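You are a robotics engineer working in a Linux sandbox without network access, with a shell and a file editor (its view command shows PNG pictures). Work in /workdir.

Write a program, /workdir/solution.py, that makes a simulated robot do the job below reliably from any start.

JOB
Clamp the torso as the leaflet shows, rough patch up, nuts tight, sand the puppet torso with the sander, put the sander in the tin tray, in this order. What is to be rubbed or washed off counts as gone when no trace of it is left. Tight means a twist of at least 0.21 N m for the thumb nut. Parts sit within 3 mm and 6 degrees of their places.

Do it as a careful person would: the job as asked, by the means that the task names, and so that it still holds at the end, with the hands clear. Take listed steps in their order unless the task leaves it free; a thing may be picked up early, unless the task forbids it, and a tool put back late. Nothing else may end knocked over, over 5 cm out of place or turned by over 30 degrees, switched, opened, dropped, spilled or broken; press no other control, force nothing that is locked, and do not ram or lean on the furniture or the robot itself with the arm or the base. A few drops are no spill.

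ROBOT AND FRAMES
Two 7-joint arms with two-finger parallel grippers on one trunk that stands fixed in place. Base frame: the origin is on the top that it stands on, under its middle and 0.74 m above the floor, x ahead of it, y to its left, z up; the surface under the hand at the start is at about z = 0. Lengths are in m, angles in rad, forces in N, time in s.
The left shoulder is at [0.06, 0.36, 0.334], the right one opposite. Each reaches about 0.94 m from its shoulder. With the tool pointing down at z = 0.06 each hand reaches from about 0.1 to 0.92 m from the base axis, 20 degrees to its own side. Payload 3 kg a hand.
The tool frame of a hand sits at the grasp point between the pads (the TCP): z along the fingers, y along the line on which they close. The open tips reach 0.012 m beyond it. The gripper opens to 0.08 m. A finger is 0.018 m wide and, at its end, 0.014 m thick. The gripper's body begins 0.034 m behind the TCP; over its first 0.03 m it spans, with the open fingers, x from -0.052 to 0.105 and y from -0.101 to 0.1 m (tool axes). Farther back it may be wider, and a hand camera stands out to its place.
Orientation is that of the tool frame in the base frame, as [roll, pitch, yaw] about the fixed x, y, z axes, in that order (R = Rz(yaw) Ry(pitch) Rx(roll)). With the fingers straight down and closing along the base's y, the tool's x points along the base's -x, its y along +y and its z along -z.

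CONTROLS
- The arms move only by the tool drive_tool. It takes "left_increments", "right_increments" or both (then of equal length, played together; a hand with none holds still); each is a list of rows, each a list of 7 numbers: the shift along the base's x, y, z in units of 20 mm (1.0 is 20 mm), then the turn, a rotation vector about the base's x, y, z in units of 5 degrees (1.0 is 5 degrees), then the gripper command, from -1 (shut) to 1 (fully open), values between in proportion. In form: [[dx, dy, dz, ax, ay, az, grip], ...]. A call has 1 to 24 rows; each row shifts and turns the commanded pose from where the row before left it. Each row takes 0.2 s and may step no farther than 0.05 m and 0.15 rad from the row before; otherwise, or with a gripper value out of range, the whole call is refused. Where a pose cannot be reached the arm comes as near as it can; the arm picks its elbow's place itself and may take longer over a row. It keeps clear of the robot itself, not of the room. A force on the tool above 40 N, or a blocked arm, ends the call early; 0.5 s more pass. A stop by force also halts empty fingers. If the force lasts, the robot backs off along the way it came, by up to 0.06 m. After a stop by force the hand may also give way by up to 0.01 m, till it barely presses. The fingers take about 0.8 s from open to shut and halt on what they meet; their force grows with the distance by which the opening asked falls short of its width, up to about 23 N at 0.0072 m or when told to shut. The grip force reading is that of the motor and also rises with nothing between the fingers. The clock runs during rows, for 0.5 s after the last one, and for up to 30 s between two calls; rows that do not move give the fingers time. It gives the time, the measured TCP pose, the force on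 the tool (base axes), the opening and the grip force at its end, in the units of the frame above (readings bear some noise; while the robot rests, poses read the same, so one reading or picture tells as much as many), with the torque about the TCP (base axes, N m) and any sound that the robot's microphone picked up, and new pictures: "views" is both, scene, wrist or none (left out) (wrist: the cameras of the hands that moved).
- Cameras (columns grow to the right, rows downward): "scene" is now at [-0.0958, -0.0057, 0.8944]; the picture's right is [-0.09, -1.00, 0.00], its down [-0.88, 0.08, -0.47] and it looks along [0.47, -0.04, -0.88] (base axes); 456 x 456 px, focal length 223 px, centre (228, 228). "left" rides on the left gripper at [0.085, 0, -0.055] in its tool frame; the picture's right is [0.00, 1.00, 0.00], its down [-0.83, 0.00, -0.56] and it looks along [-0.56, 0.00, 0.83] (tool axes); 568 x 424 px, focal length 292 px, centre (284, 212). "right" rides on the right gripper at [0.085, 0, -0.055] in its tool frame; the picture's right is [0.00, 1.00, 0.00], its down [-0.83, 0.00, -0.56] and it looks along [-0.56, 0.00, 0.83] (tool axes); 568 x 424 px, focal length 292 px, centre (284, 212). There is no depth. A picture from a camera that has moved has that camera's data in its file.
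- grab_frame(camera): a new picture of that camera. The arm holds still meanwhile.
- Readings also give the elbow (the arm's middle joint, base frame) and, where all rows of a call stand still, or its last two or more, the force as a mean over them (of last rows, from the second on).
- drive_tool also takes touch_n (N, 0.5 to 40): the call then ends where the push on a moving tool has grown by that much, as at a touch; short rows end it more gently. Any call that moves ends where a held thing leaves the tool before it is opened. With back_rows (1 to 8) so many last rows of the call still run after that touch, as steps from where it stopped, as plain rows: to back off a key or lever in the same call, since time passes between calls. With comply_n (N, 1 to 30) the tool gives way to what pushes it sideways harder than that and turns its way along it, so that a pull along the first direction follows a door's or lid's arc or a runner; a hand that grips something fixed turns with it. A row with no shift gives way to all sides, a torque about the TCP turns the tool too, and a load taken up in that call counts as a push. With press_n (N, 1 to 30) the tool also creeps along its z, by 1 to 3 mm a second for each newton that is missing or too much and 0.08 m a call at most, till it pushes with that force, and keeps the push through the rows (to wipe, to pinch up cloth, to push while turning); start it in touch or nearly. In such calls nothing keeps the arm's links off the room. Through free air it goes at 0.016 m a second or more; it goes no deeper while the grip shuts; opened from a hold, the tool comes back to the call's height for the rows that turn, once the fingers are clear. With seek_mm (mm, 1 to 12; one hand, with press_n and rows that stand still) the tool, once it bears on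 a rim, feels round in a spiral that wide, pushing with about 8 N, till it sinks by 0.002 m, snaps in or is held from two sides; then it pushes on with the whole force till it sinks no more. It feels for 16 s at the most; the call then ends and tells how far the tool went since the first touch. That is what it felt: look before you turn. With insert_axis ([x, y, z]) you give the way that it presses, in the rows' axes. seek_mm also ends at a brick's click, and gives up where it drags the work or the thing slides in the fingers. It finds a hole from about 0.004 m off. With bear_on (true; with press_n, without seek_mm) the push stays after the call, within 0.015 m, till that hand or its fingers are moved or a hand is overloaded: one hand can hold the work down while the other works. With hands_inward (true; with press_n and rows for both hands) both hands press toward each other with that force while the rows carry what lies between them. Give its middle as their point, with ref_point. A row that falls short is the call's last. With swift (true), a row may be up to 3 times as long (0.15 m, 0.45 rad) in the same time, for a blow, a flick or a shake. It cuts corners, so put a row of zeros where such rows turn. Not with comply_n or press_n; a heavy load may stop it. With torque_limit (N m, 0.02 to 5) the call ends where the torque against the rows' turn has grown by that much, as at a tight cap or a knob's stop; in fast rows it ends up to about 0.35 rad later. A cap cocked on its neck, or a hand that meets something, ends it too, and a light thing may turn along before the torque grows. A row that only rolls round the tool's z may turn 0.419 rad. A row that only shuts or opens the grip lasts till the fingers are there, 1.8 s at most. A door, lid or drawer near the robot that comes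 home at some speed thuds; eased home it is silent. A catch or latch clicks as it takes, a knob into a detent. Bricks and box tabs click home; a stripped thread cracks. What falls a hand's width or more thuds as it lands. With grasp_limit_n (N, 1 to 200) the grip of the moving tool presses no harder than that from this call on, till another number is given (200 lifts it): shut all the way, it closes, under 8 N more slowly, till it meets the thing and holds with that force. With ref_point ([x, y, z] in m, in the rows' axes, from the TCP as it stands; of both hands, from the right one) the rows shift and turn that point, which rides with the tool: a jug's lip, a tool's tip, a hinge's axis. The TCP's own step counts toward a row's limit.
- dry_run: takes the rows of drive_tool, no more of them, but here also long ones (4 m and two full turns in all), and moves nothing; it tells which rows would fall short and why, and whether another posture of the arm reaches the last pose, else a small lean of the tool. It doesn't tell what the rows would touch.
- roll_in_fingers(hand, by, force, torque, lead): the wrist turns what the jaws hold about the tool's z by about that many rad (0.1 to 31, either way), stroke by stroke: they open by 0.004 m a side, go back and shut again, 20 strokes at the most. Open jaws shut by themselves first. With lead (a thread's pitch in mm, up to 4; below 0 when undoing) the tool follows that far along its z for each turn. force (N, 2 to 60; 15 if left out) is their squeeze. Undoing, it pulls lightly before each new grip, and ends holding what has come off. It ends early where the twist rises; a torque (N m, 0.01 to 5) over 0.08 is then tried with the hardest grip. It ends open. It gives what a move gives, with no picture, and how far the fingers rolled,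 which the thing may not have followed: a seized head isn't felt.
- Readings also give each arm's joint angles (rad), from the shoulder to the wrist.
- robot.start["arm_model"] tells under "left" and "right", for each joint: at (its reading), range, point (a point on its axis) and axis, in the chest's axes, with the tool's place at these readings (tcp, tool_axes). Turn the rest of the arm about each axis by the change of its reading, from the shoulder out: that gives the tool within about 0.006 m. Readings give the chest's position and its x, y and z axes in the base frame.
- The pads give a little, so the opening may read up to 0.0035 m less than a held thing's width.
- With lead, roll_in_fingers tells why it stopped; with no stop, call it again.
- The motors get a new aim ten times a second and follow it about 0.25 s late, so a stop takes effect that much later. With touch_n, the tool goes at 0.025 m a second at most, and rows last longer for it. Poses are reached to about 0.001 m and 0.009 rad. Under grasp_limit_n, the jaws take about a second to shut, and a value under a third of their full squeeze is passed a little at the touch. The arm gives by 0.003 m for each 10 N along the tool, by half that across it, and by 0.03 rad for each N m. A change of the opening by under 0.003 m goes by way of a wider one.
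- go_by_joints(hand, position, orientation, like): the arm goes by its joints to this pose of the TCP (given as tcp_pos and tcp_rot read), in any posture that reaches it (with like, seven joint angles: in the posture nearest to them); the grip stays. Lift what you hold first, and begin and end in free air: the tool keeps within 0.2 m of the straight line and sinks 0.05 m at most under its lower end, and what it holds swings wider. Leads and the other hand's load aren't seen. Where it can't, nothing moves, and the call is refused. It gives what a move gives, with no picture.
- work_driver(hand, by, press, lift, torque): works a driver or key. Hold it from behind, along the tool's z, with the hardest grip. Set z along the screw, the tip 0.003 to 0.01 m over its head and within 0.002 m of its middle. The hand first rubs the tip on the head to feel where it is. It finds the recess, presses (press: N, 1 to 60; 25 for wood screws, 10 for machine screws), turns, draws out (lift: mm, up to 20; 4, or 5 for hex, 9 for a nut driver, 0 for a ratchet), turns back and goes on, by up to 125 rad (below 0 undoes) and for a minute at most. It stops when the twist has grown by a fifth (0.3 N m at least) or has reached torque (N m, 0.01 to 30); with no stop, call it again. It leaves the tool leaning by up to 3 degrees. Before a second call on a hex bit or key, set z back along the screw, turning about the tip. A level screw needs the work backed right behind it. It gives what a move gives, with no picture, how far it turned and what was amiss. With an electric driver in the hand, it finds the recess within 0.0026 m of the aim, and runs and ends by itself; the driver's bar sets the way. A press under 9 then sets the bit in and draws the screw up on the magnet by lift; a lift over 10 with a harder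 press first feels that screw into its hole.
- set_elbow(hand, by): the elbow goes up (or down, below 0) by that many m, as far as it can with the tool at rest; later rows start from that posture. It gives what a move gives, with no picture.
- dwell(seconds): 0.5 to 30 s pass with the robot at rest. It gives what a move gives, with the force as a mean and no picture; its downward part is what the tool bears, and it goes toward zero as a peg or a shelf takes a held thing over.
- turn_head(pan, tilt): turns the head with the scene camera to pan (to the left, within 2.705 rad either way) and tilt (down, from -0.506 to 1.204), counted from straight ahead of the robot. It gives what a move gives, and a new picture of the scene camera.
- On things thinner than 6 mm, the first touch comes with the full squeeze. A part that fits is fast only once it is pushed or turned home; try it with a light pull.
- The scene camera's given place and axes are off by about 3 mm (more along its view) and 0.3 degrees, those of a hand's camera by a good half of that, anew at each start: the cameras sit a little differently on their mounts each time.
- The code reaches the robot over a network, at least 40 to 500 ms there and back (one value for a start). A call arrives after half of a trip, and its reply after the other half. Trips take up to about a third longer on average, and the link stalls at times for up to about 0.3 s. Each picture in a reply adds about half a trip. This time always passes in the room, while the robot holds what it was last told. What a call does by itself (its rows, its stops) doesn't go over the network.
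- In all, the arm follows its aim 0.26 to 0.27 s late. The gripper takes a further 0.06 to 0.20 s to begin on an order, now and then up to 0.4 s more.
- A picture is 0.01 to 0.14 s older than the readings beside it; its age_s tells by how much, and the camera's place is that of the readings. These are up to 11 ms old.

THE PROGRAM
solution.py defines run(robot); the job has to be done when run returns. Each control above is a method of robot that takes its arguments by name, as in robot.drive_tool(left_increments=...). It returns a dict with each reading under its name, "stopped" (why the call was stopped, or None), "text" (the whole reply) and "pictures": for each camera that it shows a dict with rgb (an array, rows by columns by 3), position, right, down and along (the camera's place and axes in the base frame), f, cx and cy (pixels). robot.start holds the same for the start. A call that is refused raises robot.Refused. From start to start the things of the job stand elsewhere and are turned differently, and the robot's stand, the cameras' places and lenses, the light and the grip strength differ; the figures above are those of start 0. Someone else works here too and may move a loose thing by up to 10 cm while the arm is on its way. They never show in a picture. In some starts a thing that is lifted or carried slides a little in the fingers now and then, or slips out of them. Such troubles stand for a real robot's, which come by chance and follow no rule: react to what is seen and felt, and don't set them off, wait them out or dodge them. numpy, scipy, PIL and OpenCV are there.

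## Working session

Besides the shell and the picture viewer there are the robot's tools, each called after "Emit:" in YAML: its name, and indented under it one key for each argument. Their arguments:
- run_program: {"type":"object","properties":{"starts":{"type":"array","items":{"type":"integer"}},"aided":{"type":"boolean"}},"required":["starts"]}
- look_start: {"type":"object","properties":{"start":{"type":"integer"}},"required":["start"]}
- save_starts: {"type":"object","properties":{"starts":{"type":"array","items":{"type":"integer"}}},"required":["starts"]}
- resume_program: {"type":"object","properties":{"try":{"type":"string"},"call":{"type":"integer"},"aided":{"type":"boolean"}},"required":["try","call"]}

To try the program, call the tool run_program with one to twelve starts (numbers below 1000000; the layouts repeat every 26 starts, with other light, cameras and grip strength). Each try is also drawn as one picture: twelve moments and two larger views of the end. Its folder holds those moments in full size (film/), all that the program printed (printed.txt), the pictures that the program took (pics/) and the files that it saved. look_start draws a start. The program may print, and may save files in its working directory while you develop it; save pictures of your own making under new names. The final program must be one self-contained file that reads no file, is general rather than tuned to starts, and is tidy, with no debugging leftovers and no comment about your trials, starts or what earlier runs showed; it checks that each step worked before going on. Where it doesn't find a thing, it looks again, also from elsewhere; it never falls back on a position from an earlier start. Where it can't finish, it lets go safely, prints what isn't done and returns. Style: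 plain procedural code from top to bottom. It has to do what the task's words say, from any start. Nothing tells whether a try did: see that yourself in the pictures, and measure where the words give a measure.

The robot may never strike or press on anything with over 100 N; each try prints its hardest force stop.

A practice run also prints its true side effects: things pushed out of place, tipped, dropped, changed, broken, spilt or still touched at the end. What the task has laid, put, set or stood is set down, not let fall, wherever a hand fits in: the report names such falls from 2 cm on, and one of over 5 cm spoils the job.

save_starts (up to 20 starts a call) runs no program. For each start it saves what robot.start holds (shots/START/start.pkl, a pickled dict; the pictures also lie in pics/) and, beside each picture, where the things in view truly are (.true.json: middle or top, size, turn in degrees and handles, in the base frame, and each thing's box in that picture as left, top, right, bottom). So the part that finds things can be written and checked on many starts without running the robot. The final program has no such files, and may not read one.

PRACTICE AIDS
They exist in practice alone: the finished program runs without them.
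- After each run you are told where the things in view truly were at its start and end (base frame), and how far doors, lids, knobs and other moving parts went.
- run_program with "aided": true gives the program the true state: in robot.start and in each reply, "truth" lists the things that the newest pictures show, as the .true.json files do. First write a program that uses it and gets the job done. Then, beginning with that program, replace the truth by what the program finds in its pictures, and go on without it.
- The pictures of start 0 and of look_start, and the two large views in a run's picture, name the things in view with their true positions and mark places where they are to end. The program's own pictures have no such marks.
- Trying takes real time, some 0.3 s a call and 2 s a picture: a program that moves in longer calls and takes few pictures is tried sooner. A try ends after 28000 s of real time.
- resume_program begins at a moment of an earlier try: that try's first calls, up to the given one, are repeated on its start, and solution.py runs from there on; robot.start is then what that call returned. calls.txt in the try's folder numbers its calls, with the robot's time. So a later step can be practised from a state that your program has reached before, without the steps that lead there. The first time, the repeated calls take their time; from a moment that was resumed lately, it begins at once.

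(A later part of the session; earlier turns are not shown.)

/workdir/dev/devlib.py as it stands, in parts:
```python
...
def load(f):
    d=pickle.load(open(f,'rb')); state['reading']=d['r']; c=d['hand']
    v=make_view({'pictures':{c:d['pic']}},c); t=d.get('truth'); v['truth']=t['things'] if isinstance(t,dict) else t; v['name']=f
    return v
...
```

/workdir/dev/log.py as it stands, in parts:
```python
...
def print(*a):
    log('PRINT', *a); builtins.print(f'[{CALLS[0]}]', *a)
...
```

```bash
cd /workdir && cat dev/p80_job.py dev/log.py dev/offlib.py dev/ov.py dev/r2.py
```

```text
# ---------------------------------------------------------------- the steps of the job

# Where the parts belong in the jig's frame.
PLACES = {'cradle': (-0.045, 0, 0.018), 'torso': (0.0047, 0, 0.052), 'bar': (-0.045, 0, 0.0525),
          'first nut': (-0.045, -0.042, 0.0785), 'second nut': (-0.045, 0.042, 0.0785)}
STUD_TOP = 0.092
THREAD_PITCH_MM = 1.25
SEATING_TORQUE, FIRM_TORQUE = 0.32, 0.45
CHEST = (0.025, 0, 0.0234)


def place_of(name):
    return state['things']['jig'] @ pose(PLACES[name])


def refit_jig(view):
    jig, share = fit(SHAPES['jig'], state['things']['jig'], [view], FLAT, (4, 3, 2, 1.5), others_than('jig'))
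    if share > SEEN:
        state['things']['jig'] = jig


def line_up(robot, hand, goal, height):
    """Holds the part exactly that high over its goal on the jig, judging both from the same picture."""
    on_jig = inverse(state['things']['jig']) @ goal
    for number in range(7):
        view = look(robot, hand)
        measure_load(hand, view)
        refit_jig(view)
        wanted = raised(state['things']['jig'] @ on_jig, height)
        if is_near(load_pose(hand), wanted, 0.0004 + 0.00015 * number, 0.005 + 0.002 * number):
            return
        if is_near(load_pose(hand), wanted, 0.004, 0.1):
            bring_to(robot, hand, raised(wanted, 0.01))
        bring_to(robot, hand, wanted)
    raise Setback('the part could not be lined up with the jig')


def check_place(name, view):
    """Makes sure that the part sits at its place on the jig."""
    is_nut = kind_of(name) == 'nut'
    freedom = (0.001, 0.001, 0.005, 0, 0, 0.3) if is_nut else (0.003, 0.003, 0.003, 0.05, 0.05, 0.05)
    starts = [state['things'][name] @ flat_pose(0, 0, 0, yaw) for yaw in ((0, 0.35, -0.35) if is_nut else (0,))]
    T, share = max((fit(shape_of(name), start, [view], freedom, others=others_than(name)) for start in starts), key=lambda result: result[1])
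    if share < 0.5:
        forget(name)
        raise Setback(f'the {name} is not seen on the jig')
    state['things'][name] = T
    if not any(is_near(T, goal, 0.0025, 0.6 if is_nut else 0.08) for goal in equivalents(name, place_of(name))):
        raise Setback(f'the {name} does not sit at its place')


def put_on_jig(robot, name):
    """Lays the torso in the cradle, or slides the cradle or the bar down the studs."""
    hand = take(robot, name, equivalents(name, place_of(name)))
    goal = carry(robot, hand, equivalents(name, place_of(name)))
    height = 0.025 if name == 'torso' else STUD_TOP + 0.003 - PLACES[name][2]
    for _ in range(4):
        line_up(robot, hand, goal, height)
        if name == 'torso' and np.isinf(crowding(name, raised(tool_pose(hand), -height)[None], np.array([0.07]))[0]):
            raise Setback('the torso has slid so far in the fingers that the hand would meet the studs')
        start = tool_pose(hand)[2, 3]
        seat = start - height if name == 'torso' else max(start - height, STUD_TOP - 0.034 + 0.0015)
        end = seat - (0 if name == 'cradle' else 0.003)
        while tool_pose(hand)[2, 3] > seat + 0.0015 and lower(robot, hand, tool_pose(hand)[2, 3] - end) > 0.001:
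            pass
        if tool_pose(hand)[2, 3] < seat + 0.003:
            let_go(robot, hand, goal)
            check_place(name, look(robot, hand))
            return
        rise(robot, hand, start + 0.003)
    raise Setback(f'the {name} does not go down to its place')


def nut_goals(name):
    return [raised(place_of(name), 0.01) @ flat_pose(0, 0, 0, yaw) for yaw in np.arange(12) * np.pi / 6]


def start_nut(robot, name):
    """Feels the nut onto its stud and starts it on the thread."""
    hand = take(robot, name, nut_goals(name))
    goal = carry(robot, hand, nut_goals(name))
    for _ in range(3):
        line_up(robot, hand, goal, STUD_TOP + 0.003 - goal[2, 3])
        drive(robot, hand, [STILL] * 4, press_n=5, seek_mm=3)
        if load_pose(hand)[2, 3] < STUD_TOP - 0.0035:
            drive(robot, hand, [(np.zeros(3), -0.15 * UP)] * 8, press_n=3, torque_limit=0.15)
            state['things'][name] = load_pose(hand)
            del state['held'][hand]
            return
        rise(robot, hand, tool_pose(hand)[2, 3] + 0.008)
    raise Setback(f'the {name} does not go onto its stud')


def reach_nut(robot, name):
    """Brings a hand round the nut on its stud, unless one is there. Returns the hand."""
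    stud = place_of(name)
    nut = state['things'][name] = raised(stud, state['things'].get(name, stud)[2, 3] - stud[2, 3])
    for hand in HANDS:
        if np.linalg.norm(tool_pose(hand)[:3, 3] - nut[:3, 3]) < 0.025:
            return hand
    _, hand, grasp, opening = best_grasp(name, working_grasps(name))
    if begin_route(robot, hand, [[raised(nut @ grasp, 0.05), nut @ grasp]]) is None:
        raise Setback(f'the {hand} arm found no way to the {name}')
    set_grip(robot, hand, opening)
    refit_jig(look(robot, hand))
    target = raised(place_of(name), nut[2, 3] - stud[2, 3]) @ grasp
    go(robot, hand, raised(target, 0.02))
    if lower(robot, hand, 0.02) < 0.015:
        raise Setback(f'the fingers do not go round the {name}')
    go(robot, hand, target)
    return hand


def roll_nut(robot, hand, angle, torque):
    """Turns the nut on between the fingers. Returns whether a twist ended that."""
    stopped = keep(robot.roll_in_fingers(hand=hand, by=angle, lead=THREAD_PITCH_MM, torque=torque))['stopped'] or ''
    state['aim'][hand], state['opening'][hand] = tool_pose(hand), finger_gap(hand)
    if 'force' in stopped or 'hold nothing' in stopped:
        raise Setback('turning the nut was cut short: ' + stopped)
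    return 'rose to the torque' in stopped or 'too hard' in stopped


def tighten(robot, name, firmly):
    """Runs the nut down till it takes more twist than the job asks for; firmly, it then gets all that the fingers give."""
    hand = reach_nut(robot, name)
    centred = tool_pose(hand)[:3, 3]
    if not (firmly and roll_nut(robot, hand, 4, FIRM_TORQUE)):
        if firmly:
            go(robot, hand, pose(centred, turn_of(tool_pose(hand))))
        if not any(roll_nut(robot, hand, 20, SEATING_TORQUE) for _ in range(4)):
            raise Setback(f'the {name} does not get tight')
    rise(robot, hand, SAFE_HEIGHT + 0.025)
    state['things'][name] = place_of(name)
    check_place(name, look(robot, hand))


def sanding_goals():
    return [place_of('torso') @ flat_pose(*CHEST, yaw) for yaw in (np.pi / 2, -np.pi / 2)]


def tray_goals():
    return [state['things']['tray'] @ flat_pose(0, 0, 0.004, yaw) for yaw in np.arange(12) * np.pi / 6]


def patch_shows(view):
    """Whether any dark speck is left on the torso's chest."""
    x, y = np.meshgrid(np.arange(0, 50, 0.5), np.arange(-29, 29, 0.5), indexing='ij')
    half = np.interp(x, *np.array(TORSO_STATIONS).T)
    z = 0.6 * half * np.maximum(0, 1 - np.abs(y / half) ** 3) ** (1 / 3)
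    pixels = project(view, apply(state['things']['torso'], np.stack([x, y, z], -1) / 1000))
    chest = cv2.GaussianBlur(sample(view['tones'], pixels).mean(2), (0, 0), 1.5)
    dips = np.minimum(ndimage.grey_closing(chest, (17, 1)), ndimage.grey_closing(chest, (1, 17))) - chest
    state['dips'] = np.percentile(dips[10:-10, 10:-10], [90, 99, 100])
    return np.count_nonzero(dips[10:-10, 10:-10] > 0.03) > 10


def sand(robot):
    """Strokes the chest lengthwise with light pressure till the patch is gone, and then some more."""
    hand = take(robot, 'sander', sanding_goals(), tray_goals())
    goal = carry(robot, hand, sanding_goals())
    measure_load(hand, look(robot, hand))
    stroke, clean_looks = 0.0075 * place_of('torso')[:3, 0], 0
    for _ in range(12):
        bring_to(robot, hand, raised(goal, 0.008))
        if not 0.002 < lower(robot, hand, 0.015, 2) < 0.014:
            raise Setback('the sander does not meet the chest where it should')
        drive(robot, hand, [STILL] * 2, press_n=6)
        drive(robot, hand, [(way * stroke, np.zeros(3)) for way in (1, 1, -1, -1, -1, -1, 1, 1) * 3], press_n=6)
        rise(robot, hand, tool_pose(hand)[2, 3] + 0.09)
        go(robot, hand, state['aim'][hand] @ pose((-0.03, 0, 0)))
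        view = look(robot, hand)
        measure_load(hand, view)
        clean_looks = 0 if patch_shows(view) else clean_looks + 1
        if clean_looks == 3:
            return
    raise Setback('the rough patch still shows')


def put_sander_away(robot):
    if 'tray' not in state['things']:
        find(robot, ['tray'])
    for hand, (name, in_hand) in list(state['held'].items()):
        if rate_goals(hand, name, [inverse(in_hand)], tray_goals())[0] > 8:
            set_aside(robot, hand, [tray_goals()])
    hand = next(iter(state['held'])) if state['held'] else take(robot, 'sander', tray_goals())
    for _ in range(4):
        goal = carry(robot, hand, tray_goals())
        view = look(robot, hand)
        measure_load(hand, view)
        if look_again('tray', view):
            break
        if 'tray' not in state['things']:
            find(robot, ['tray'])
    else:
        raise Setback('the tray is not found under the sander')
    set_down(robot, hand, min(tray_goals(), key=lambda T: gap_between(T, goal)[1]))
    if not look_again('sander', look(robot, hand)):
        raise Setback('the sander is not seen in the tray')


def find_everything(robot):
    survey_room(robot)
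    choose_resting_postures()
    find(robot, ['jig', 'cradle', 'bar', 'sander', 'tray', 'torso', 'rest', 'first nut', 'second nut'])


def park_both(robot):
    for hand in HANDS:
        park(robot, hand)


STEPS = [('find the things', find_everything),
         ('put the cradle on the studs', put_on_jig, 'cradle'),
         ('lay the torso in the cradle', put_on_jig, 'torso'),
         ('put the bar over the torso', put_on_jig, 'bar'),
         ('start the first nut', start_nut, 'first nut'),
         ('run the first nut down', tighten, 'first nut', False),
         ('start the second nut', start_nut, 'second nut'),
         ('run the second nut down', tighten, 'second nut', False),
         ('tighten the first nut', tighten, 'first nut', True),
         ('tighten the second nut', tighten, 'second nut', True),
         ('sand the rough patch', sand),
         ('put the sander in the tray', put_sander_away),
         ('take the hands clear', park_both)]


def carry_out(robot, title, step, *arguments):
    """Does one step, trying again after a setback. Returns whether it is done."""
    for attempt in range(6):
        try:
            if attempt:
                clear_hands(robot)
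            step(robot, *arguments)
            return True
        except (Setback, robot.Refused) as setback:
            print(f'Setback in "{title}": {setback}')
    return False


def run(robot):
    state.update({'arm_model': robot.start['arm_model'], 'reading': robot.start, 'edges': None, 'leaflet': None,
                  'things': {}, 'held': {}, 'last places': {}, 'failed grasps': [], 'calibrated': set(), 'working': 'left',
                  'opening': dict.fromkeys(HANDS, 0.08), 'resting': dict.fromkeys(HANDS, FOLDED),
                  'camera_error': dict.fromkeys((*HANDS, 'scene'), np.eye(4)), 'random': np.random.default_rng(0)})
    state['aim'] = {hand: tool_pose(hand) for hand in HANDS}
    for number, step in enumerate(STEPS):
        if not carry_out(robot, *step):
            carry_out(robot, 'let go safely', clear_hands)
            print('Not done: ' + '; '.join(title for title, *_ in STEPS[number:]))
            return
    print('The torso is clamped and sanded, and the sander is in the tray.')


# ---- development logging
import pickle, time, traceback, builtins
np.set_printoptions(precision=1, suppress=True, linewidth=200)
LOG = open('log.txt', 'w'); CALLS = [0]; NV = [0]; SETBACKS = []
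def log(*a):
    builtins.print(f'[{CALLS[0]}]', *a, file=LOG, flush=True)
def print(*a):
    log('PRINT', *a); builtins.print(f'[{CALLS[0]}]', *a)
def show(T): return f'{T[:3,3]*1000} r{np.degrees(turn_of(T))}'
def truth_of(r):
    t = r.get('truth') or []
    return t['things'] if isinstance(t, dict) else t
class Spy:
    def __init__(self, robot): self.robot = robot; self.start = robot.start; self.Refused = robot.Refused
    def __getattr__(self, name):
        def call(**kw):
            try: r = getattr(self.robot, name)(**kw); CALLS[0] += 1
            except self.Refused as e:
                log('REFUSED', name, e); raise
            if name == 'grab_frame':
                NV[0] += 1; c = kw['camera']
                pickle.dump({'pic': r['pictures'][c], 'truth': r.get('truth'), 'r': {k: v for k, v in state['reading'].items() if k not in ('pictures', 'text', 'truth')},
                             'hand': c, 'state': {k: state[k] for k in ('things', 'held', 'camera_error', 'edges', 'leaflet')}}, open(f'v{NV[0]:03d}.pkl', 'wb'))
                state['truth'] = truth_of(r); log(f'v{NV[0]:03d}', c)
            else:
                h = kw.get('hand') or ('left' if 'left_increments' in kw else 'right' if 'right_increments' in kw else None)
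                t = r['text'].split('\n'); i = [k for k, l in enumerate(t) if l.startswith('head pan')]
                extra = ' / '.join(l for l in t[i[0] + 1:] if 'mean force' not in l and 'stops so far' not in l)[:260].replace('the force on the tool changed by as much as was asked', 'TOUCH').split('; the commanded pose')[0] if i else ''
                opts = {k: v for k, v in kw.items() if k in ('touch_n', 'press_n', 'seek_mm', 'by', 'torque', 'torque_limit', 'comply_n')}
                if h and (name != 'go_by_joints' or extra.strip() or np.abs(np.array(r[h + '_joint angles']) - kw['like']).max() > 0.35 or r[h + '_tcp_pos'][2] < 0.125): log(' ', name[:5], h[0], opts or '', np.array(r[h + '_tcp_pos']) * 1000, 'F', np.array(r[h + '_force']), 'gap', round(r[h + '_finger_gap'] * 1000, 1), extra, f"UNLIKE {np.array(r[h + '_joint angles'])} {np.array(kw['like'])}" if 'like' in kw and np.abs(np.array(r[h + '_joint angles']) - kw['like']).max() > 0.35 else '')
                elif extra.strip(): log(' ', name, extra)
            return r
        return call
def wrap(name, describe):
    f = globals()[name]
    def g(*a, **k):
        r = f(*a, **k); log(name, describe(r, *a, **k)); return r
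    globals()[name] = g
TRUE = {'cradle': 'waist cradle', 'bar': 'clamp bar', 'torso': 'puppet torso', 'nut': 'thumb nut', 'sander': 'sander', 'tray': 'tin tray', 'rest': 'torso rest'}
def versus(name, T):
    L = [t for t in state.get('truth') or [] if t['name'] == TRUE.get(kind_of(name))]
    if T is None or not L: return ''
    c = apply(T, (shape_of(name)['vertices'].min(0) + shape_of(name)['vertices'].max(0)) / 2)
    t = min(L, key=lambda t: np.linalg.norm(t['centre'] - c))
    return f"err {(c - t['centre']) * 1000} yaw {np.degrees(yaw_of(T)):.0f}/{t['yaw']} tilt {np.degrees(np.arccos(min(1, T[2, 2]))):.0f}/{t['tilt']}"
_search = search
def search(name, view, expected=None):
    r = _search(name, view, expected)
    if r[0] > 0.4 or expected is not None: log('search', name, round(float(r[0]), 2), '' if r[1] is None else show(r[1]), versus(name, r[1]) if expected is not None else '')
    return r
_fit = fit; SH = [0]
def fit(*a, **k):
    r = _fit(*a, **k); SH[0] = round(float(r[1]), 2); SH.append(SH[0]); return r
_ml = measure_load
def measure_load(hand, view):
    name, H = state['held'][hand]; del SH[1:]; _ml(hand, view); H2 = state['held'][hand][1]
    log('load', name, max(SH[1:], default=0), 'moved', show(H2 @ inverse(H)), versus(name, load_pose(hand)))
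wrap('best_grasp', lambda r, name, g, *a: f'{name} n={len(g[0])} cost {r[0]:.1f} {r[1]}')
wrap('calibrate', lambda r, robot, hand: f"{hand} {SH[0]} jig {show(state['things']['jig'])} cam {show(state['camera_error'][hand])}")
wrap('patch_shows', lambda r, v: f"{r} {state['dips'] * 1000}")
wrap('refit_jig', lambda r, v: f"{SH[0]} {show(state['things']['jig'])}")
_cp = check_place
def check_place(name, view):
    try: _cp(name, view)
    finally:
        if name in state['things']: log('check', name, SH[0], show(inverse(state['things']['jig']) @ state['things'][name]), versus(name, state['things'][name]))
_co = carry_out
def carry_out(robot, title, step, *a):
    log('=====', title, 't', state['reading']['time_s'], 'cpu', round(time.process_time()))
    pickle.dump({k: v for k, v in state.items() if k != 'reading'}, open(f'state{CALLS[0]}.pk', 'wb'))
    return _co(robot, title, step, *a)
_run = run
def run(robot):
    try: _run(Spy(robot))
    except Exception: print(traceback.format_exc())
def restore(robot, f):
    state.update(pickle.load(open(f, 'rb'))); state['reading'] = robot.start; state['aim'] = {h: tool_pose(h) for h in HANDS}
TT=pickle.load(open('dev/TT.pk','rb'))
TRUE={'cradle':'waist cradle','bar':'clamp bar','torso':'puppet torso','nut':'thumb nut','sander':'sander','tray':'tin tray'}
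def true_poses(truth,name):
    out=[]
    for t in truth:
        if t['name']==TRUE[name.split()[-1]]:
            z=t['centre'][2] if name=='torso' else t['foot_top_z'][0]
            out.append(flat_pose(t['centre'][0],t['centre'][1],z,np.radians(t['yaw']+(30 if 'nut' in name else 0))))
    return out
def show(T): return f'{T[:3,3]*1000} rot {np.degrees(turn_of(T))}'
def layout(s):
    st=pickle.load(open(f'shots/{s}/start.pkl','rb'))
    state.update(arm_model=st['arm_model'],reading=st,opening={h:0.08 for h in HANDS},held={},things={},**{'failed grasps':[]},working='left',random=np.random.default_rng(0),resting={h:FOLDED for h in HANDS})
    L=[t for t in TT[s] if t['name']=='leaflet'][0]
    F=flat_pose(L['centre'][0],L['centre'][1],0,np.radians(L['yaw']))@pose((0,-0.0965,0))
    state['leaflet']=F
    state['edges']=[(apply(F,(0,0.195,0)),-F[:3,1]),(apply(F,(0.54,0,0)),-F[:3,0])]
    choose_resting_postures()
    return st
def restore(f):
    """state as it was at a saved view"""
    d=os.path.dirname(f); s=sorted(glob.glob(d+'/state*.pk'),key=lambda x:int(x.split('state')[-1][:-3]))[-1]
    state.update(pickle.load(open(s,'rb'))); v=load(f); state.update(pickle.load(open(f,'rb'))['state']); return v
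import sys
ims=[]
for f in sys.argv[3:]:
    d=pickle.load(open(f,'rb')); v=load(f); state.update(d['state'])
    im=np.ascontiguousarray(v['rgb'][::-1,::-1]); z=float(sys.argv[2]); im=cv2.resize(im,None,fx=z,fy=z,interpolation=cv2.INTER_CUBIC)
    items={n:(shape_of(n),T) for n,T in state['things'].items() if n.split()[-1] in SHAPES}
    for h,(n,H) in state['held'].items(): items[n]=(shape_of(n),tool_pose(h)@H)
    for n,(shape,T) in items.items():
        e,a=outline(shape,T,v,[o for k,o in items.items() if k!=n],spacing=6)
        for p in (np.array(v['rgb'].shape[1::-1])-0.5-project(v,apply(T,edge_points(shape,e,a))))*z-0.5: cv2.circle(im,tuple(int(round(x*8)) for x in p),6,(0,255,255),-1,cv2.LINE_AA,3)
    cv2.putText(im,f.split('/')[-1][:-4],(4,14),0,0.45,(255,0,0),1); ims.append(im)
sheet(ims,int(sys.argv[1]))
def run(robot):
    restore(robot, '/workdir/runs/028_start3/state96.pk'); hand = 'right'; state['opening'][hand] = 0
    np.set_printoptions(precision=1, suppress=True)
    P = builtins.print
    T0 = raised(tool_pose(hand), 0.002); P(joints(hand) * 100)
    def rel(): T = tool_pose(hand); return np.r_[(T[:3, 3] - T0[:3, 3]) * 1000, np.degrees(turn_of(T @ inverse(T0)))]
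    for d in [(0, 0), (0, 0), (0, 0), (1, 0), (0, 1), (0, 0), (0.5, 0), (1, 0), (1.5, 0), (0, 0)]:
        go(robot, hand, pose((d[0] / 1000, d[1] / 1000, 0)) @ T0); a = rel(); keep(robot.dwell(seconds=0.5)); P('go', d, a, rel()[:3])
    for k in range(3):
        go(robot, hand, raised(T0, 0.02)); go(robot, hand, T0); P('from above', rel())
    for d in [(0, 0), (0, 0), (1, 0), (0, 1), (0, 0), (0.5, 0), (1, 0), (1.5, 0), (0, 0)]:
        slide(robot, hand, pose((d[0] / 1000, d[1] / 1000, 0)) @ T0); a = rel(); keep(robot.dwell(seconds=0.5)); P('slide', d, a, rel()[:3])
```

View /workdir/start0/pics/000_scene.png

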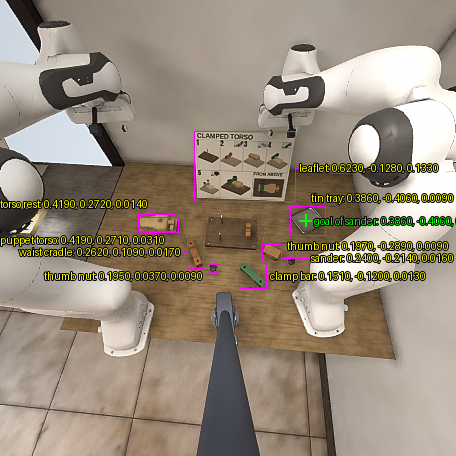

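```bash
cd /workdir && ls runs | tail -20; for s in 2 7 12; do echo "=== $s"; grep -n "PRINT\|=====\|load torso" runs/035_start$s/log.txt | head -40; done; cat dev/devlib.py
```

```text
028_start3
028_start4
028_start5
028_start6
029_start2
030_start2
031_start2
032_start2
033_start2
034_start3
035_start10
035_start11
035_start12
035_start2
035_start3
035_start4
035_start6
035_start7
035_start8
035_start9
=== 2
1:[0] ===== find the things t 0.0 cpu 1
17:[20] ===== put the cradle on the studs t 32.3 cpu 15
48:[67] ===== lay the torso in the cradle t 115.4 cpu 20
64:[97] load torso 0.76 moved [3.9 0.7 0.4] r[ 0.  -0.3  0.1] err [0.8 0.5 0.1] yaw 125/125.0 tilt 12/12
66:[103] PRINT Setback in "lay the torso in the cradle": the torso is not seen in the fingers as it should be
68:[104] PRINT Setback in "lay the torso in the cradle": there is no free place for the torso
70:[105] PRINT Setback in "lay the torso in the cradle": there is no free place for the torso
72:[106] PRINT Setback in "lay the torso in the cradle": there is no free place for the torso
74:[107] PRINT Setback in "lay the torso in the cradle": there is no free place for the torso
76:[108] PRINT Setback in "lay the torso in the cradle": there is no free place for the torso
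77:[108] ===== let go safely t 182.2 cpu 29
79:[109] PRINT Setback in "let go safely": there is no free place for the torso
81:[110] PRINT Setback in "let go safely": there is no free place for the torso
83:[111] PRINT Setback in "let go safely": there is no free place for the torso
85:[112] PRINT Setback in "let go safely": there is no free place for the torso
87:[113] PRINT Setback in "let go safely": there is no free place for the torso
91:[118] load torso 0.88 moved [ 7.  -1.9  0.7] r[-0.2 -5.  -0.2] err [1.  1.3 0.5] yaw -75/-75.0 tilt 5/5
99:[125] PRINT Not done: lay the torso in the cradle; put the bar over the torso; start the first nut; run the first nut down; start the second nut; run the second nut down; tighten the first nut; tighten the second nut; sand the rough patch; put the sander in the tray; take the hands clear
=== 7
1:[0] ===== find the things t 0.0 cpu 1
19:[17] ===== put the cradle on the studs t 24.9 cpu 20
73:[86] ===== lay the torso in the cradle t 136.8 cpu 28
90:[116] PRINT Setback in "lay the torso in the cradle": the torso is not seen in the fingers as it should be
100:[123] PRINT Setback in "lay the torso in the cradle": the torso is not seen in the fingers as it should be
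111:[131] PRINT Setback in "lay the torso in the cradle": the torso is not seen in the fingers as it should be
122:[135] PRINT Setback in "lay the torso in the cradle": the torso is not seen in the fingers as it should be
132:[139] load torso 0.76 moved [ 8.8 -1.3 -2. ] r[ 0.8 -9.4 -0. ] err [ 0.1 -1.6  0.6] yaw 176/176.0 tilt 10/10
148:[156] load torso 0.79 moved [ 2.8 -1.3  0.4] r[-1.1 -1.3 -0. ] err [-0.2 -0.9  0.1] yaw 176/176.0 tilt 3/3
150:[160] load torso 0.74 moved [ 1.2  1.4 -0.2] r[-0.1 -0.1 -0.1] err [ 0.2 -0.4 -0.1] yaw -55/-55.0 tilt 0/0
154:[163] load torso 0.78 moved [ 0.  -0.1  0.3] r[0.1 0.1 0.1] err [ 0.3 -0.5 -0.3] yaw -54/-54.0 tilt 0/0
159:[167] load torso 0.79 moved [ 0.  0. -0.] r[-0.  0. -0.] err [ 0.3 -0.4  0.1] yaw -54/-54.0 tilt 0/0
161:[167] PRINT Setback in "lay the torso in the cradle": the torso has slid so far in the fingers that the hand would meet the studs
169:[173] load torso 0.82 moved [-1.8 -1.1 -0.2] r[-0.1 -0.2 -0.1] err [ 0.3 -1.5 -0.1] yaw 130/130.0 tilt 0/0
185:[190] load torso 0.84 moved [ 0.7 -1.4  0.6] r[-1.8 -0.3  0.2] err [-0.4 -1.4  0.1] yaw 131/131.0 tilt 4/4
187:[194] load torso 0.77 moved [ 2.2  1.3 -0.2] r[-0.1 -0.2  0.1] err [ 0.6 -0.8  0.3] yaw -55/-54.0 tilt 0/0
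191:[197] load torso 0.85 moved [0.  0.  0.1] r[ 0.2  0.2 -0. ] err [ 0.1 -0.5 -0.3] yaw -55/-54.0 tilt 0/0
196:[201] load torso 0.82 moved [-0.1 -0.1  0.2] r[-0.1 -0.1 -0. ] err [ 0.7 -0.4 -0.3] yaw -54/-54.0 tilt 0/0
198:[201] PRINT Setback in "lay the torso in the cradle": the torso has slid so far in the fingers that the hand would meet the studs
199:[201] ===== let go safely t 313.9 cpu 57
211:[207] load torso 0.72 moved [2.4 0.6 0.1] r[ 0.6 -1.5 -0.4] err [-0.1 -0.9 -0.3] yaw -40/-39.0 tilt 2/2
216:[211] PRINT Not done: lay the torso in the cradle; put the bar over the torso; start the first nut; run the first nut down; start the second nut; run the second nut down; tighten the first nut; tighten the second nut; sand the rough patch; put the sander in the tray; take the hands clear
=== 12
1:[0] ===== find the things t 0.0 cpu 1
23:[28] ===== put the cradle on the studs t 57.5 cpu 25
91:[108] ===== lay the torso in the cradle t 178.0 cpu 42
104:[122] PRINT Setback in "lay the torso in the cradle": the torso is not seen in the fingers as it should be
110:[129] PRINT Setback in "lay the torso in the cradle": the torso is not seen in the fingers as it should be
115:[133] PRINT Setback in "lay the torso in the cradle": the torso is not seen in the fingers as it should be
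121:[137] PRINT Setback in "lay the torso in the cradle": the torso is not seen in the fingers as it should be
123:[138] PRINT Setback in "lay the torso in the cradle": there is no free place for the torso
129:[142] PRINT Setback in "lay the torso in the cradle": the torso is not seen in the fingers as it should be
130:[142] ===== let go safely t 231.5 cpu 58
133:[143] PRINT Setback in "let go safely": the right arm found no way to bring the torso
140:[147] PRINT Setback in "let go safely": the torso is not seen in the fingers as it should be
143:[148] PRINT Setback in "let go safely": the right arm found no way to bring the torso
147:[154] PRINT Setback in "let go safely": the torso is not seen in the fingers as it should be
149:[155] PRINT Setback in "let go safely": there is no free place for the torso
154:[159] PRINT Setback in "let go safely": the torso is not seen in the fingers as it should be
155:[159] PRINT Not done: lay the torso in the cradle; put the bar over the torso; start the first nut; run the first nut down; start the second nut; run the second nut down; tighten the first nut; tighten the second nut; sand the rough patch; put the sander in the tray; take the hands clear
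import pickle, glob, time, json, os
from PIL import Image
np.set_printoptions(precision=4,suppress=True,linewidth=170)
state['camera_error']={c:np.eye(4) for c in ('left','right','scene')}
def load(f):
    d=pickle.load(open(f,'rb')); state['reading']=d['r']; c=d['hand']
    v=make_view({'pictures':{c:d['pic']}},c); t=d.get('truth'); v['truth']=t['things'] if isinstance(t,dict) else t; v['name']=f
    return v
def true_pose(v,name,near=None,z=0):
    L=[t for t in v['truth'] if t['name']==name]
    if near is not None: L.sort(key=lambda t:np.linalg.norm(np.array(t['centre'][:2])-near[:2]))
    t=L[0]; return flat_pose(t['centre'][0],t['centre'][1],z,np.radians(t['yaw']))
def overlay(v,items,size=300,zoom=None,others=()):
    pts=[]
    for shape,T in items:
        e,a=outline(shape,T,v,others,spacing=2.5); pts.append(project(v,apply(T,edge_points(shape,e,a))))
    P=np.vstack(pts)
    if len(P)==0: return np.zeros((size,size,3),'u1')
    c=(P.min(0)+P.max(0))/2; z=zoom or size/(np.ptp(P,axis=0).max()+24)
    M=np.array([[-z,0,size/2+z*c[0]],[0,-z,size/2+z*c[1]]])
    im=cv2.warpAffine(v['rgb'],M,(size,size),flags=cv2.INTER_CUBIC)
    for p in P@M[:,:2].T+M[:,2]: cv2.circle(im,tuple(int(round(x*8)) for x in p),6,(0,255,255),-1,cv2.LINE_AA,3)
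    return im
def sheet(ims,cols,out='v/a.png'):
    ims=list(ims)
    while len(ims)%cols: ims.append(0*ims[0])
    Image.fromarray(np.vstack([np.hstack(ims[i:i+cols]) for i in range(0,len(ims),cols)])).save(out)
def measure(build,dims,T,views,free=(1,1,0,0,0,1),cam=False,reaches=(6,4,3,2,1.5,1.5,1.2),fixed=()):
    keys=[k for k in dims if k not in fixed]; dims=dict(dims); c=views[0]['camera']
    for reach in reaches:
        shape=build(**dims); M=[]
        for v in views:
            e,a=outline(shape,T,v,spacing=2.5)
            if len(e): M.append((v,e,a,*match_edges(shape,T,v,e,a,reach)))
        def res(x):
            s=build(**{**dims,**{k:dims[k]+d for k,d in zip(keys,x[12:])}}) if np.any(x[12:]) else shape
            P=T@pose(x[:3]/1000*free[:3],x[3:6]/100*free[3:]); E=pose(x[6:9]/1000*cam,x[9:12]/300*cam)
            return np.concatenate([((project(v,apply(P,edge_points(s,e,a)),camera_pose(v)@E)-px)*n).sum(1) for v,e,a,px,n,_ in M])
        n=12+len(keys); r=res(np.zeros(n)); J=np.stack([(res(1e-3*s)-r)/1e-3 for s in np.eye(n)],1); cl=np.concatenate([m[5] for m in M]); x=np.zeros(n)
        for _ in range(6):
            w=cl/(1+((r+J@x)/(0.35*reach))**2)**2; x=np.linalg.solve(J.T@(J*w[:,None])+0.3*np.eye(n),-J.T@(w*r))
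        T=T@pose(x[:3]/1000*free[:3],x[3:6]/100*free[3:]); state['camera_error'][c]=state['camera_error'][c]@pose(x[6:9]/1000*cam,x[9:12]/300*cam)
        for k,d in zip(keys,x[12:]): dims[k]+=d
    r=r+J@x
    print({k:round(float(v),2) for k,v in dims.items()},'pose',T[:3,3],np.degrees(turn_of(T)),'med',np.median(np.abs(r)).round(2),'share',np.mean(np.abs(r)<1).round(2))
    return dims,T
```

```bash
cd /workdir && sed -n 48,70p runs/035_start2/log.txt | cut -c1-200; sed -n 73,92p runs/035_start7/log.txt | cut -c1-200;  sed -n 91,106p runs/035_start12/log.txt | cut -c1-200; grep -h "load torso" runs/035_start{6,8,10,11,3,4,9}/log.txt | cut -c1-150
```

```text
[67] ===== lay the torso in the cradle t 115.4 cpu 20
[67] best_grasp torso n=2 cost 3.8 right
[76] v014 right
[79] v015 right
[82] v016 right
[82] calibrate right 0.88 jig [286.5 -90.5   0. ] r[  0.    0.  -54.2] cam [-0.8 -1.5  0.5] r[0.  0.1 0. ]
[86]   drive r  [254.  292.8 166.6] F [0.  0.5 0.5] gap 76.0  
[88] v017 right
[88] search torso 0.96 [239.3 307.9  25.7] r[ 10.    8.  125.1] err [0.3 0.9 0.7] yaw 125/125.0 tilt 10/13
[89]   go_by r  [252.5 291.4  76.5] F [-0.1 -0.6  0.4] gap 76.0  
[91] v018 right
[92]   drive r {'touch_n': 6} [252.6 291.6  31.8] F [0.4 0.  0.3] gap 76.0  
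[93]   go_by r  [252.  291.8  30.9] F [ 0.6 -0.1  0.8] gap 76.0  
[94]   drive r  [252.1 291.8  30.9] F [-0.8 -0.3  0.3] gap 56.9  
[95]   drive r  [252.4 291.2 151.3] F [ 0.4  0.5 -1.1] gap 56.9  
[97] v019 right
[97] load torso 0.76 moved [3.9 0.7 0.4] r[ 0.  -0.3  0.1] err [0.8 0.5 0.1] yaw 125/125.0 tilt 12/12
[103] v020 right
[103] PRINT Setback in "lay the torso in the cradle": the torso is not seen in the fingers as it should be
[104]   drive l  [383.4 189.6 715.9] F [-0.9 -0.6 -0.5] gap 53.2  
[104] PRINT Setback in "lay the torso in the cradle": there is no free place for the torso
[105]   drive l  [383.4 189.5 715.8] F [ 0.2 -0.5  0.1] gap 67.3  
[105] PRINT Setback in "lay the torso in the cradle": there is no free place for the torso
[86] ===== lay the torso in the cradle t 136.8 cpu 28
[86] best_grasp torso n=2 cost inf left
[86] best_grasp torso n=900 cost 3.0 right
[96] v018 right
[99] v019 right
[102] v020 right
[102] calibrate right 0.81 jig [286.1 -92.5   0. ] r[  0.    0.  -54.4] cam [0.1 0.  0. ] r[-0.2  0.  -0. ]
[105]   drive r  [115.3 191.1 169.7] F [-0.5 -0.1 -0.3] gap 80.3  
[107] v021 right
[107] search torso 0.85 [114.1 167.7  32. ] r[ -2.2   0.1 -90.5] err [ 0.1 -1.3  1. ] yaw -91/-90.0 tilt 2/1
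[108]   go_by r  [114.6 189.6  80.3] F [-0.1 -0.7  0.1] gap 80.3  
[110] v022 right
[111]   drive r {'touch_n': 6} [113.7 188.3  35.2] F [0.5 0.1 0.3] gap 80.3  
[112]   go_by r  [114.7 189.   35.3] F [ 0.2 -0.8  0.2] gap 80.3  
[113]   drive r  [115.  189.2  35.6] F [-0.8 -0.9  1.8] gap 57.4  
[114]   drive r  [115.1 190.1 153.8] F [-0.3 -0.3 -1.2] gap 57.4  
[116] v023 right
[116] PRINT Setback in "lay the torso in the cradle": the torso is not seen in the fingers as it should be
[117]   drive l  [383.2 189.7 715.8] F [ 0.1 -0.4 -0.1] gap 53.3  
[117] best_grasp torso n=2 cost 0.7 right
[108] ===== lay the torso in the cradle t 178.0 cpu 42
[108] best_grasp torso n=2 cost inf left
[108] best_grasp torso n=900 cost 3.7 right
[111]   drive r  [181.5 242.5 164.5] F [ 0.2 -0.4 -0.4] gap 79.9  
[113] v021 right
[113] search torso 0.94 [201.9 238.6  32.1] r[2.3 0.4 4.7] err [-0.1  0.6  0.1] yaw 5/5.0 tilt 2/2
[114]   go_by r  [181.4 236.7  80. ] F [ 0.8 -0.7 -0.6] gap 79.9  
[116] v022 right
[117]   drive r {'touch_n': 6} [181.6 237.6  35.2] F [ 0.  -0.7 -0.7] gap 79.9  
[118]   go_by r  [180.7 236.7  35.1] F [ 0.1 -0.4 -0.1] gap 79.9  
[119]   drive r  [180.9 236.8  34.8] F [ 0.4  0.1 -0.4] gap 57.1  
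[120]   drive r  [182.7 235.6 155.6] F [-0.4 -0.5 -2.2] gap 57.1  
[122] v023 right
[122] PRINT Setback in "lay the torso in the cradle": the torso is not seen in the fingers as it should be
[123]   drive l  [383.7 189.1 715.9] F [-0.4 -0.3  0. ] gap 80.0  
[123] best_grasp torso n=2 cost 0.4 right
[84] load torso 0.92 moved [0.4 0.2 0.1] r[-1.4 -1.1  1.1] err [ 0.4  0.1 -0.8] yaw 137/137.0 tilt 8/8
[87] load torso 0.94 moved [ 0.  -0.2 -0.2] r[ 0.4 -0.2 -0. ] err [0.8 0.  0.1] yaw 164/164.0 tilt 0/0
[93] load torso 0.82 moved [ 1.6 -0.8  0.8] r[ 0.5 -7.9 -0.7] err [ 0.4 -0.3  0.2] yaw -124/-124.0 tilt 8/8
[112] load torso 0.86 moved [-2.1  0.3 -0.5] r[ 0.3  0.1 -0. ] err [0.4 0.8 0.7] yaw -125/-125.0 tilt 4/4
[116] load torso 0.77 moved [-0.1  0.1  0.4] r[-0.1  0.1 -0.1] err [0.5 1.4 0.3] yaw -99/-99.0 tilt 0/0
[119] load torso 0.79 moved [-0.3 -0.  -0.1] r[0.3 0.1 0.1] err [ 0.6  1.  -0. ] yaw -99/-99.0 tilt 0/0
[123] load torso 0.8 moved [ 0.2  0.2 -0.3] r[0.  0.  0.1] err [0.6 1.1 0.7] yaw -99/-99.0 tilt 0/0
[127] load torso 0.8 moved [ 0.1 -0.   0.1] r[ 0.  0. -0.] err [0.4 1.3 0.7] yaw -99/-99.0 tilt 0/0
[91] load torso 0.79 moved [3.5 0.1 0.5] r[ 0.3 -0.1 -0.6] err [0.2 0.2 0. ] yaw 112/112.0 tilt 10/10
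[97] load torso 0.86 moved [-1.4  0.6 -0.1] r[-0.1 -0.1  0.1] err [-0.3  0.8  0.2] yaw -99/-99.0 tilt 0/0
[100] load torso 0.85 moved [ 0.2 -0.2  0. ] r[-0.1  0.   0.1] err [ 0.1  0.4 -0. ] yaw -99/-99.0 tilt 0/0
[104] load torso 0.84 moved [-0.1  0.4 -0.2] r[-0.  -0.1 -0. ] err [-0.3  0.6  0.2] yaw -99/-99.0 tilt 0/0
[108] load torso 0.83 moved [ 0.1 -0.1  0.3] r[-0. -0.  0.] err [-0.4  0.7  0.7] yaw -99/-99.0 tilt 0/0
[113] load torso 0.79 moved [-0.4 -1.3  0.2] r[0.2 0.  0. ] err [-0.6  1.   0.4] yaw -2/-2.0 tilt 0/0
[132] load torso 0.96 moved [-1.6  1.3 -0. ] r[-0.1  0.   0.6] err [-1.3  1.2  0.8] yaw -3/-3.0 tilt 4/4
[136] load torso 0.78 moved [-0.2 -1.6  0.3] r[ 0.1  0.2 -0. ] err [-0.6  1.   0.2] yaw -99/-99.0 tilt 0/0
[139] load torso 0.82 moved [ 0.1 -0.  -0.1] r[0.2 0.  0.1] err [-0.3  1.7  0.1] yaw -99/-99.0 tilt 0/0
[84] load torso 0.8 moved [-0.9  0.  -0.4] r[ 0.2 -0.2  0. ] err [-0.1  2.4  0.9] yaw -92/-92.0 tilt 1/1
[87] load torso 0.62 moved [-0.1 -0.1  0.3] r[-0.4  0.3 -0.2] err [0.4 1.7 0.9] yaw -99/-99.0 tilt 0/0
[90] load torso 0.82 moved [ 0.1 -0.2  0.2] r[0.3 0.  0.3] err [0.5 1.8 0.1] yaw -100/-100.0 tilt 0/0
[94] load torso 0.83 moved [-0.   0.1 -0.1] r[0.2 0.  0. ] err [0.1 2.2 0.8] yaw -99/-99.0 tilt 0/0
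[87] load torso 0.87 moved [ 0.3 -0.9 -0.4] r[-0.1 -0.2 -0.3] err [0.2 0.1 0.7] yaw 132/132.0 tilt 1/1
[93] load torso 0.8 moved [ 1.  -0.1  0. ] r[-0.1  0.3 -0.1] err [-1.   1.2  0.2] yaw -99/-99.0 tilt 0/0
[96] load torso 0.9 moved [-0.  -0.   0.1] r[ 0.3 -0.1  0.1] err [-0.6  1.3  0.1] yaw -100/-100.0 tilt 0/0
[100] load torso 0.87 moved [ 0.2 -0.  -0.4] r[0.1 0.1 0.1] err [-0.5  1.7 -0. ] yaw -99/-99.0 tilt 0/0
[127] load torso 0.75 moved [-0.3  1.5 -0.5] r[ 0.3 -0.2  3.3] err [-0.2  1.7  0.3] yaw -67/-67.0 tilt 4/4
[135] load torso 0.73 moved [-0.1 -1.5  0.1] r[ 0.3  0.2 -0. ] err [ 1.2  0.3 -0. ] yaw 167/167.0 tilt 0/1
[152] load torso 0.68 moved [-2.5 -0.8 -0.7] r[0.  3.9 0.1] err [ 1.2  0.2 -0.1] yaw 167/167.0 tilt 0/0
[157] load torso 0.81 moved [ 0.8  0.9 -0.1] r[-0.3 -0.2 -0.1] err [1.  1.2 0.6] yaw -99/-99.0 tilt 0/0
[160] load torso 0.88 moved [-0.1  0.2  0.2] r[ 0.1 -0.1 -0. ] err [ 0.8  1.9 -0. ] yaw -99/-99.0 tilt 0/0
[165] load torso 0.71 moved [-0.3 -0.5 -0.1] r[ 0.2 -0.3  0.1] err [1.4 1.3 0.7] yaw -151/-151.0 tilt 0/0
[183] load torso 0.7 moved [-0.9 -0.3 -0.6] r[ 0.4 -0.2 -0. ] err [1.6 0.9 0.2] yaw -151/-151.0 tilt 4/4
[187] load torso 0.72 moved [0.2 0.8 0.2] r[-0.7  0.3 -0. ] err [0.3 1.5 0.3] yaw -99/-99.0 tilt 1/1
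[190] load torso 0.91 moved [-0.2  0.  -0.1] r[0.1 0.1 0. ] err [0.4 1.5 0.9] yaw -99/-99.0 tilt 0/0
[194] load torso 0.91 moved [-0.   0.  -0.2] r[ 0.1 -0.  -0. ] err [0.3 1.9 0.2] yaw -99/-99.0 tilt 0/0
[106] load torso 0.83 moved [ 2.7  0.7 -0. ] r[ 0.  -0.4 -0.4] err [-1.2  0.4  0.7] yaw -70/-70.0 tilt 1/1
[110] load torso 0.77 moved [ 0.2 -0.3  0.2] r[-0.1  0.  -0. ] err [-0.7  0.1  0.4] yaw -54/-54.0 tilt 0/0
[113] load torso 0.84 moved [0.  0.  0.1] r[-0.1 -0.  -0. ] err [-0.3  0.2  0.6] yaw -55/-55.0 tilt 0/0
[117] load torso 0.84 moved [ 0.  -0.  -0.1] r[ 0.1 -0.1  0. ] err [-0.   0.  -0.3] yaw -54/-54.0 tilt 0/0
[126] load torso 0.88 moved [ 0.  -1.1 -0.3] r[-0.1 -0.1  0. ] err [-0.6 -0.2  0.2] yaw 131/131.0 tilt 0/0
[162] load torso 0.87 moved [ 3.2 -0.7  0.1] r[-0.6 -0.6  0. ] err [-0.5 -0.2  0.3] yaw 129/129.0 tilt 4/4
[167] load torso 0.82 moved [5.1 0.9 0.7] r[ 0.1 -3.5  0.1] err [-0.4  0.4 -0. ] yaw -54/-54.0 tilt 3/4
[170] load torso 0.88 moved [ 0.   0.1 -0.3] r[0.1 0.1 0. ] err [-0.3  0.1  0.9] yaw -54/-54.0 tilt 0/0
[176] load torso 0.87 moved [-0.1 -0.   0.4] r[-0.1 -0.1 -0.1] err [-0.3  0.3  0. ] yaw -59/-59.0 tilt 0/0
[67] load torso 0.68 moved [-2.1 -1.2 -0. ] r[-0.7 -0.1  0. ] err [-1.2  1.   0.9] yaw -91/-91.0 tilt 1/1
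[70] load torso 0.92 moved [-0.  -0.2  0.2] r[0.1 0.  0.1] err [-0.9  1.3  0.1] yaw -99/-99.0 tilt 0/0
[73] load torso 0.89 moved [-0.   0.5 -0.5] r[0.2 0.  0.1] err [-1.2  0.5  0.5] yaw -99/-100.0 tilt 0/0
```

```bash
cd /workdir && ls runs/035_start2/*.pkl | head -30; python3 -c "
import pickle
d=pickle.load(open('runs/035_start2/v015.pkl','rb'))
t=d['truth']; t=t['things'] if isinstance(t,dict) else t
for x in t: print(x)
"
```

```text
runs/035_start2/v001.pkl
runs/035_start2/v002.pkl
runs/035_start2/v003.pkl
runs/035_start2/v004.pkl
runs/035_start2/v005.pkl
runs/035_start2/v006.pkl
runs/035_start2/v007.pkl
runs/035_start2/v008.pkl
runs/035_start2/v009.pkl
runs/035_start2/v010.pkl
runs/035_start2/v011.pkl
runs/035_start2/v012.pkl
runs/035_start2/v013.pkl
runs/035_start2/v014.pkl
runs/035_start2/v015.pkl
runs/035_start2/v016.pkl
runs/035_start2/v017.pkl
runs/035_start2/v018.pkl
runs/035_start2/v019.pkl
runs/035_start2/v020.pkl
runs/035_start2/v021.pkl
{'name': 'waist cradle', 'centre': [0.26, -0.055, 0.035], 'size': [0.026, 0.116, 0.034], 'yaw': 126.0, 'tilt': 0, 'foot_top_z': [0.018, 0.052]}
{'name': 'puppet torso', 'centre': [0.239, 0.307, 0.025], 'size': [0.156, 0.078, 0.047], 'yaw': 125.0, 'tilt': 13, 'foot_top_z': [-0.011, 0.062]}
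{'name': 'clamp bar', 'centre': [0.296, -0.303, 0.013], 'size': [0.026, 0.116, 0.026], 'yaw': -118.0, 'tilt': 0, 'foot_top_z': [0.0, 0.026]}
{'name': 'thumb nut', 'centre': [0.291, -0.382, 0.009], 'size': [0.032, 0.032, 0.017], 'yaw': 22.0, 'tilt': 0, 'foot_top_z': [0.0, 0.017]}
{'name': 'thumb nut', 'centre': [0.389, -0.209, 0.009], 'size': [0.032, 0.032, 0.017], 'yaw': 91.0, 'tilt': 0, 'foot_top_z': [0.0, 0.017]}
{'name': 'sander', 'centre': [0.484, -0.16, 0.016], 'size': [0.042, 0.07, 0.032], 'yaw': 51.0, 'tilt': 0, 'foot_top_z': [0.0, 0.032]}
{'name': 'jig tray', 'top': [0.465, -0.307, 0.004], 'size': [0.119, 0.104], 'yaw': -87.0}
{'name': 'leaflet', 'centre': [0.534, 0.05, 0.133], 'size': [0.42, 0.193, 0.265], 'yaw': -54.0, 'tilt': 0, 'foot_top_z': [0.0, 0.265]}
{'name': 'tin tray', 'centre': [0.465, -0.307, 0.009], 'size': [0.125, 0.11, 0.018], 'yaw': -87.0, 'tilt': 0, 'foot_top_z': [0.0, 0.018]}
{'name': 'torso rest', 'centre': [0.211, 0.214, 0.014], 'size': [0.166, 0.064, 0.027], 'yaw': -71.0, 'tilt': 0, 'foot_top_z': [0.0, 0.027]}
```

```bash
cd /workdir && for s in 3 4; do echo "=== $s"; grep -n -B4 -A3 "slipped" runs/035_start$s/log.txt | cut -c1-220; done; grep -l "slipped" runs/*/log.txt
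```

```text
=== 3
60-[80]   drive r {'touch_n': 6} [337.7 327.9  28.5] F [-0.4  0.8 -0.6] gap 76.2  
61-[81]   go_by r  [337.7 327.9  28.4] F [-0.1  0.6  0.9] gap 76.2  
62-[82]   drive r  [337.7 327.5  28.3] F [-0.6  0.   0.2] gap 59.9  
63-[83]   drive r  [338.8 329.  150.2] F [0.3 0.6 0.7] gap 0.0 heard: thud / stopped in row 6 (right hand): the held thing left the tool 
64:[83] PRINT Setback in "lay the torso in the cradle": the torso slipped out of the fingers
65-[84]   drive l  [361.6 566.6 716.4] F [-0.1 -0.2  1.3] gap 80.0  
66-[85]   drive r  [338.7 328.9 150. ] F [0.3 0.  0. ] gap 14.2  
67-[85] REFUSED go_by_joints it found no way there; nothing moved
--
179-[209]   drive l {'touch_n': 6} [  69.3 -178.3   18.4] F [-0.6  0.2 -0.5] gap 49.7  
180-[210]   go_by l  [  70.8 -177.9   19.2] F [0.2 0.9 0.2] gap 49.7  
181-[211]   drive l  [  70.9 -178.    19. ] F [ 1.1 -0.5  0.8] gap 25.7  
182-[212]   drive l  [  68.9 -175.6  124.2] F [-1.   0.8  0.1] gap 0.0 stopped in row 6 (left hand): the held thing left the tool 
183:[212] PRINT Setback in "put the bar over the torso": the bar slipped out of the fingers
184-[213]   drive l  [  69.  -175.6  124.1] F [0.3 0.3 0.7] gap 14.0  
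185-[214]   drive l  [  68.1 -175.9  145.9] F [ 0.5  0.7 -0.3] gap 14.0  
186-[215]   drive r  [ 387.1 -523.8  716.3] F [-0.1 -0.4  0.4] gap 41.9  
=== 4
114-[138]   drive r {'touch_n': 6} [ 630.  -334.1   28.3] F [-0.9 -0.1  0. ] gap 75.9  
115-[139]   go_by r  [ 630.  -334.    28.4] F [-0.5 -0.7 -0.7] gap 75.9  
116-[140]   drive r  [ 629.7 -334.    28.3] F [-0.3 -0.1 -0.4] gap 57.4  
117-[141]   drive r  [ 629.5 -333.9  134.1] F [ 0.5 -0.7  0.4] gap 0.0 stopped in row 6 (right hand): the held thing left the tool 
118:[141] PRINT Setback in "lay the torso in the cradle": the torso slipped out of the fingers
119-[142]   drive l  [383.3 189.2 716. ] F [ 0.2  0.8 -0.1] gap 79.7  
120-[143]   drive r  [ 628.9 -333.6  132.5] F [0.1 0.7 0.8] gap 14.0  
121-[144]   drive r  [ 628.5 -334.6  145.2] F [ 0.6 -0.8  0.4] gap 14.0  
--
161-[188]   drive r {'touch_n': 6} [ 601.8 -312.4   29.1] F [-0.4 -0.9 -0.3] gap 75.9  
162-[189]   go_by r  [ 601.6 -312.4   29.1] F [-0.9  0.  -0.7] gap 75.9  
163-[190]   drive r  [ 601.5 -312.2   29.1] F [ 0.3  0.5 -0.3] gap 57.2  
164-[191]   drive r  [ 601.8 -313.8  148.6] F [ 0.6  0.4 -0.7] gap 0.0 heard: thud / stopped in row 7 (right hand): the held thing left the tool 
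165:[191] PRINT Setback in "lay the torso in the cradle": the torso slipped out of the fingers
166-[191] ===== let go safely t 318.1 cpu 44
167-[192]   drive l  [383.3 189.2 716. ] F [ 0.6 -0.4 -0.8] gap 79.7  
168-[193]   drive r  [ 601.8 -313.8  148.6] F [ 0.1 -0.5 -0.2] gap 14.3  
runs/028_start5/log.txt
runs/035_start3/log.txt
runs/035_start4/log.txt
```

```bash
cd /workdir && ls runs/035_start3 | grep -v "^v0"; cat runs/035_start3/printed.txt | tail; sed -n 60,75p runs/035_start3/calls.txt | cut -c1-250
```

```text
calls.txt
film
film.png
log.txt
pics
printed.txt
solution.py
state0.pk
state15.pk
state199.pk
state281.pk
state70.pk
[83] Setback in "lay the torso in the cradle": the torso slipped out of the fingers
[160] Setback in "lay the torso in the cradle": the torso has slid so far in the fingers that the hand would meet the studs
[212] Setback in "put the bar over the torso": the bar slipped out of the fingers
[236] Setback in "put the bar over the torso": no hand can take the bar where it lies
[248] Setback in "put the bar over the torso": no hand can take the bar where it lies
[259] Setback in "put the bar over the torso": no hand can take the bar where it lies
[270] Setback in "put the bar over the torso": no hand can take the bar where it lies
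[281] Setback in "put the bar over the torso": no hand can take the bar where it lies
[283] Not done: put the bar over the torso; start the first nut; run the first nut down; start the second nut; run the second nut down; tighten the first nut; tighten the second nut; sand the rough patch; put the sander in the tray; take the hands clear
60 96.6 s grab_frame
61 97.9 s go_by_joints
62 98.8 s go_by_joints
63 99.9 s dwell
64 100.1 s grab_frame
65 103.5 s drive_tool
66 107.0 s drive_tool
67 108.6 s drive_tool
68 110.3 s drive_tool
69 111.4 s dwell
70 111.5 s grab_frame
71 116.1 s go_by_joints
72 117.8 s go_by_joints
73 119.4 s go_by_joints
74 121.2 s drive_tool
75 122.3 s dwell
```

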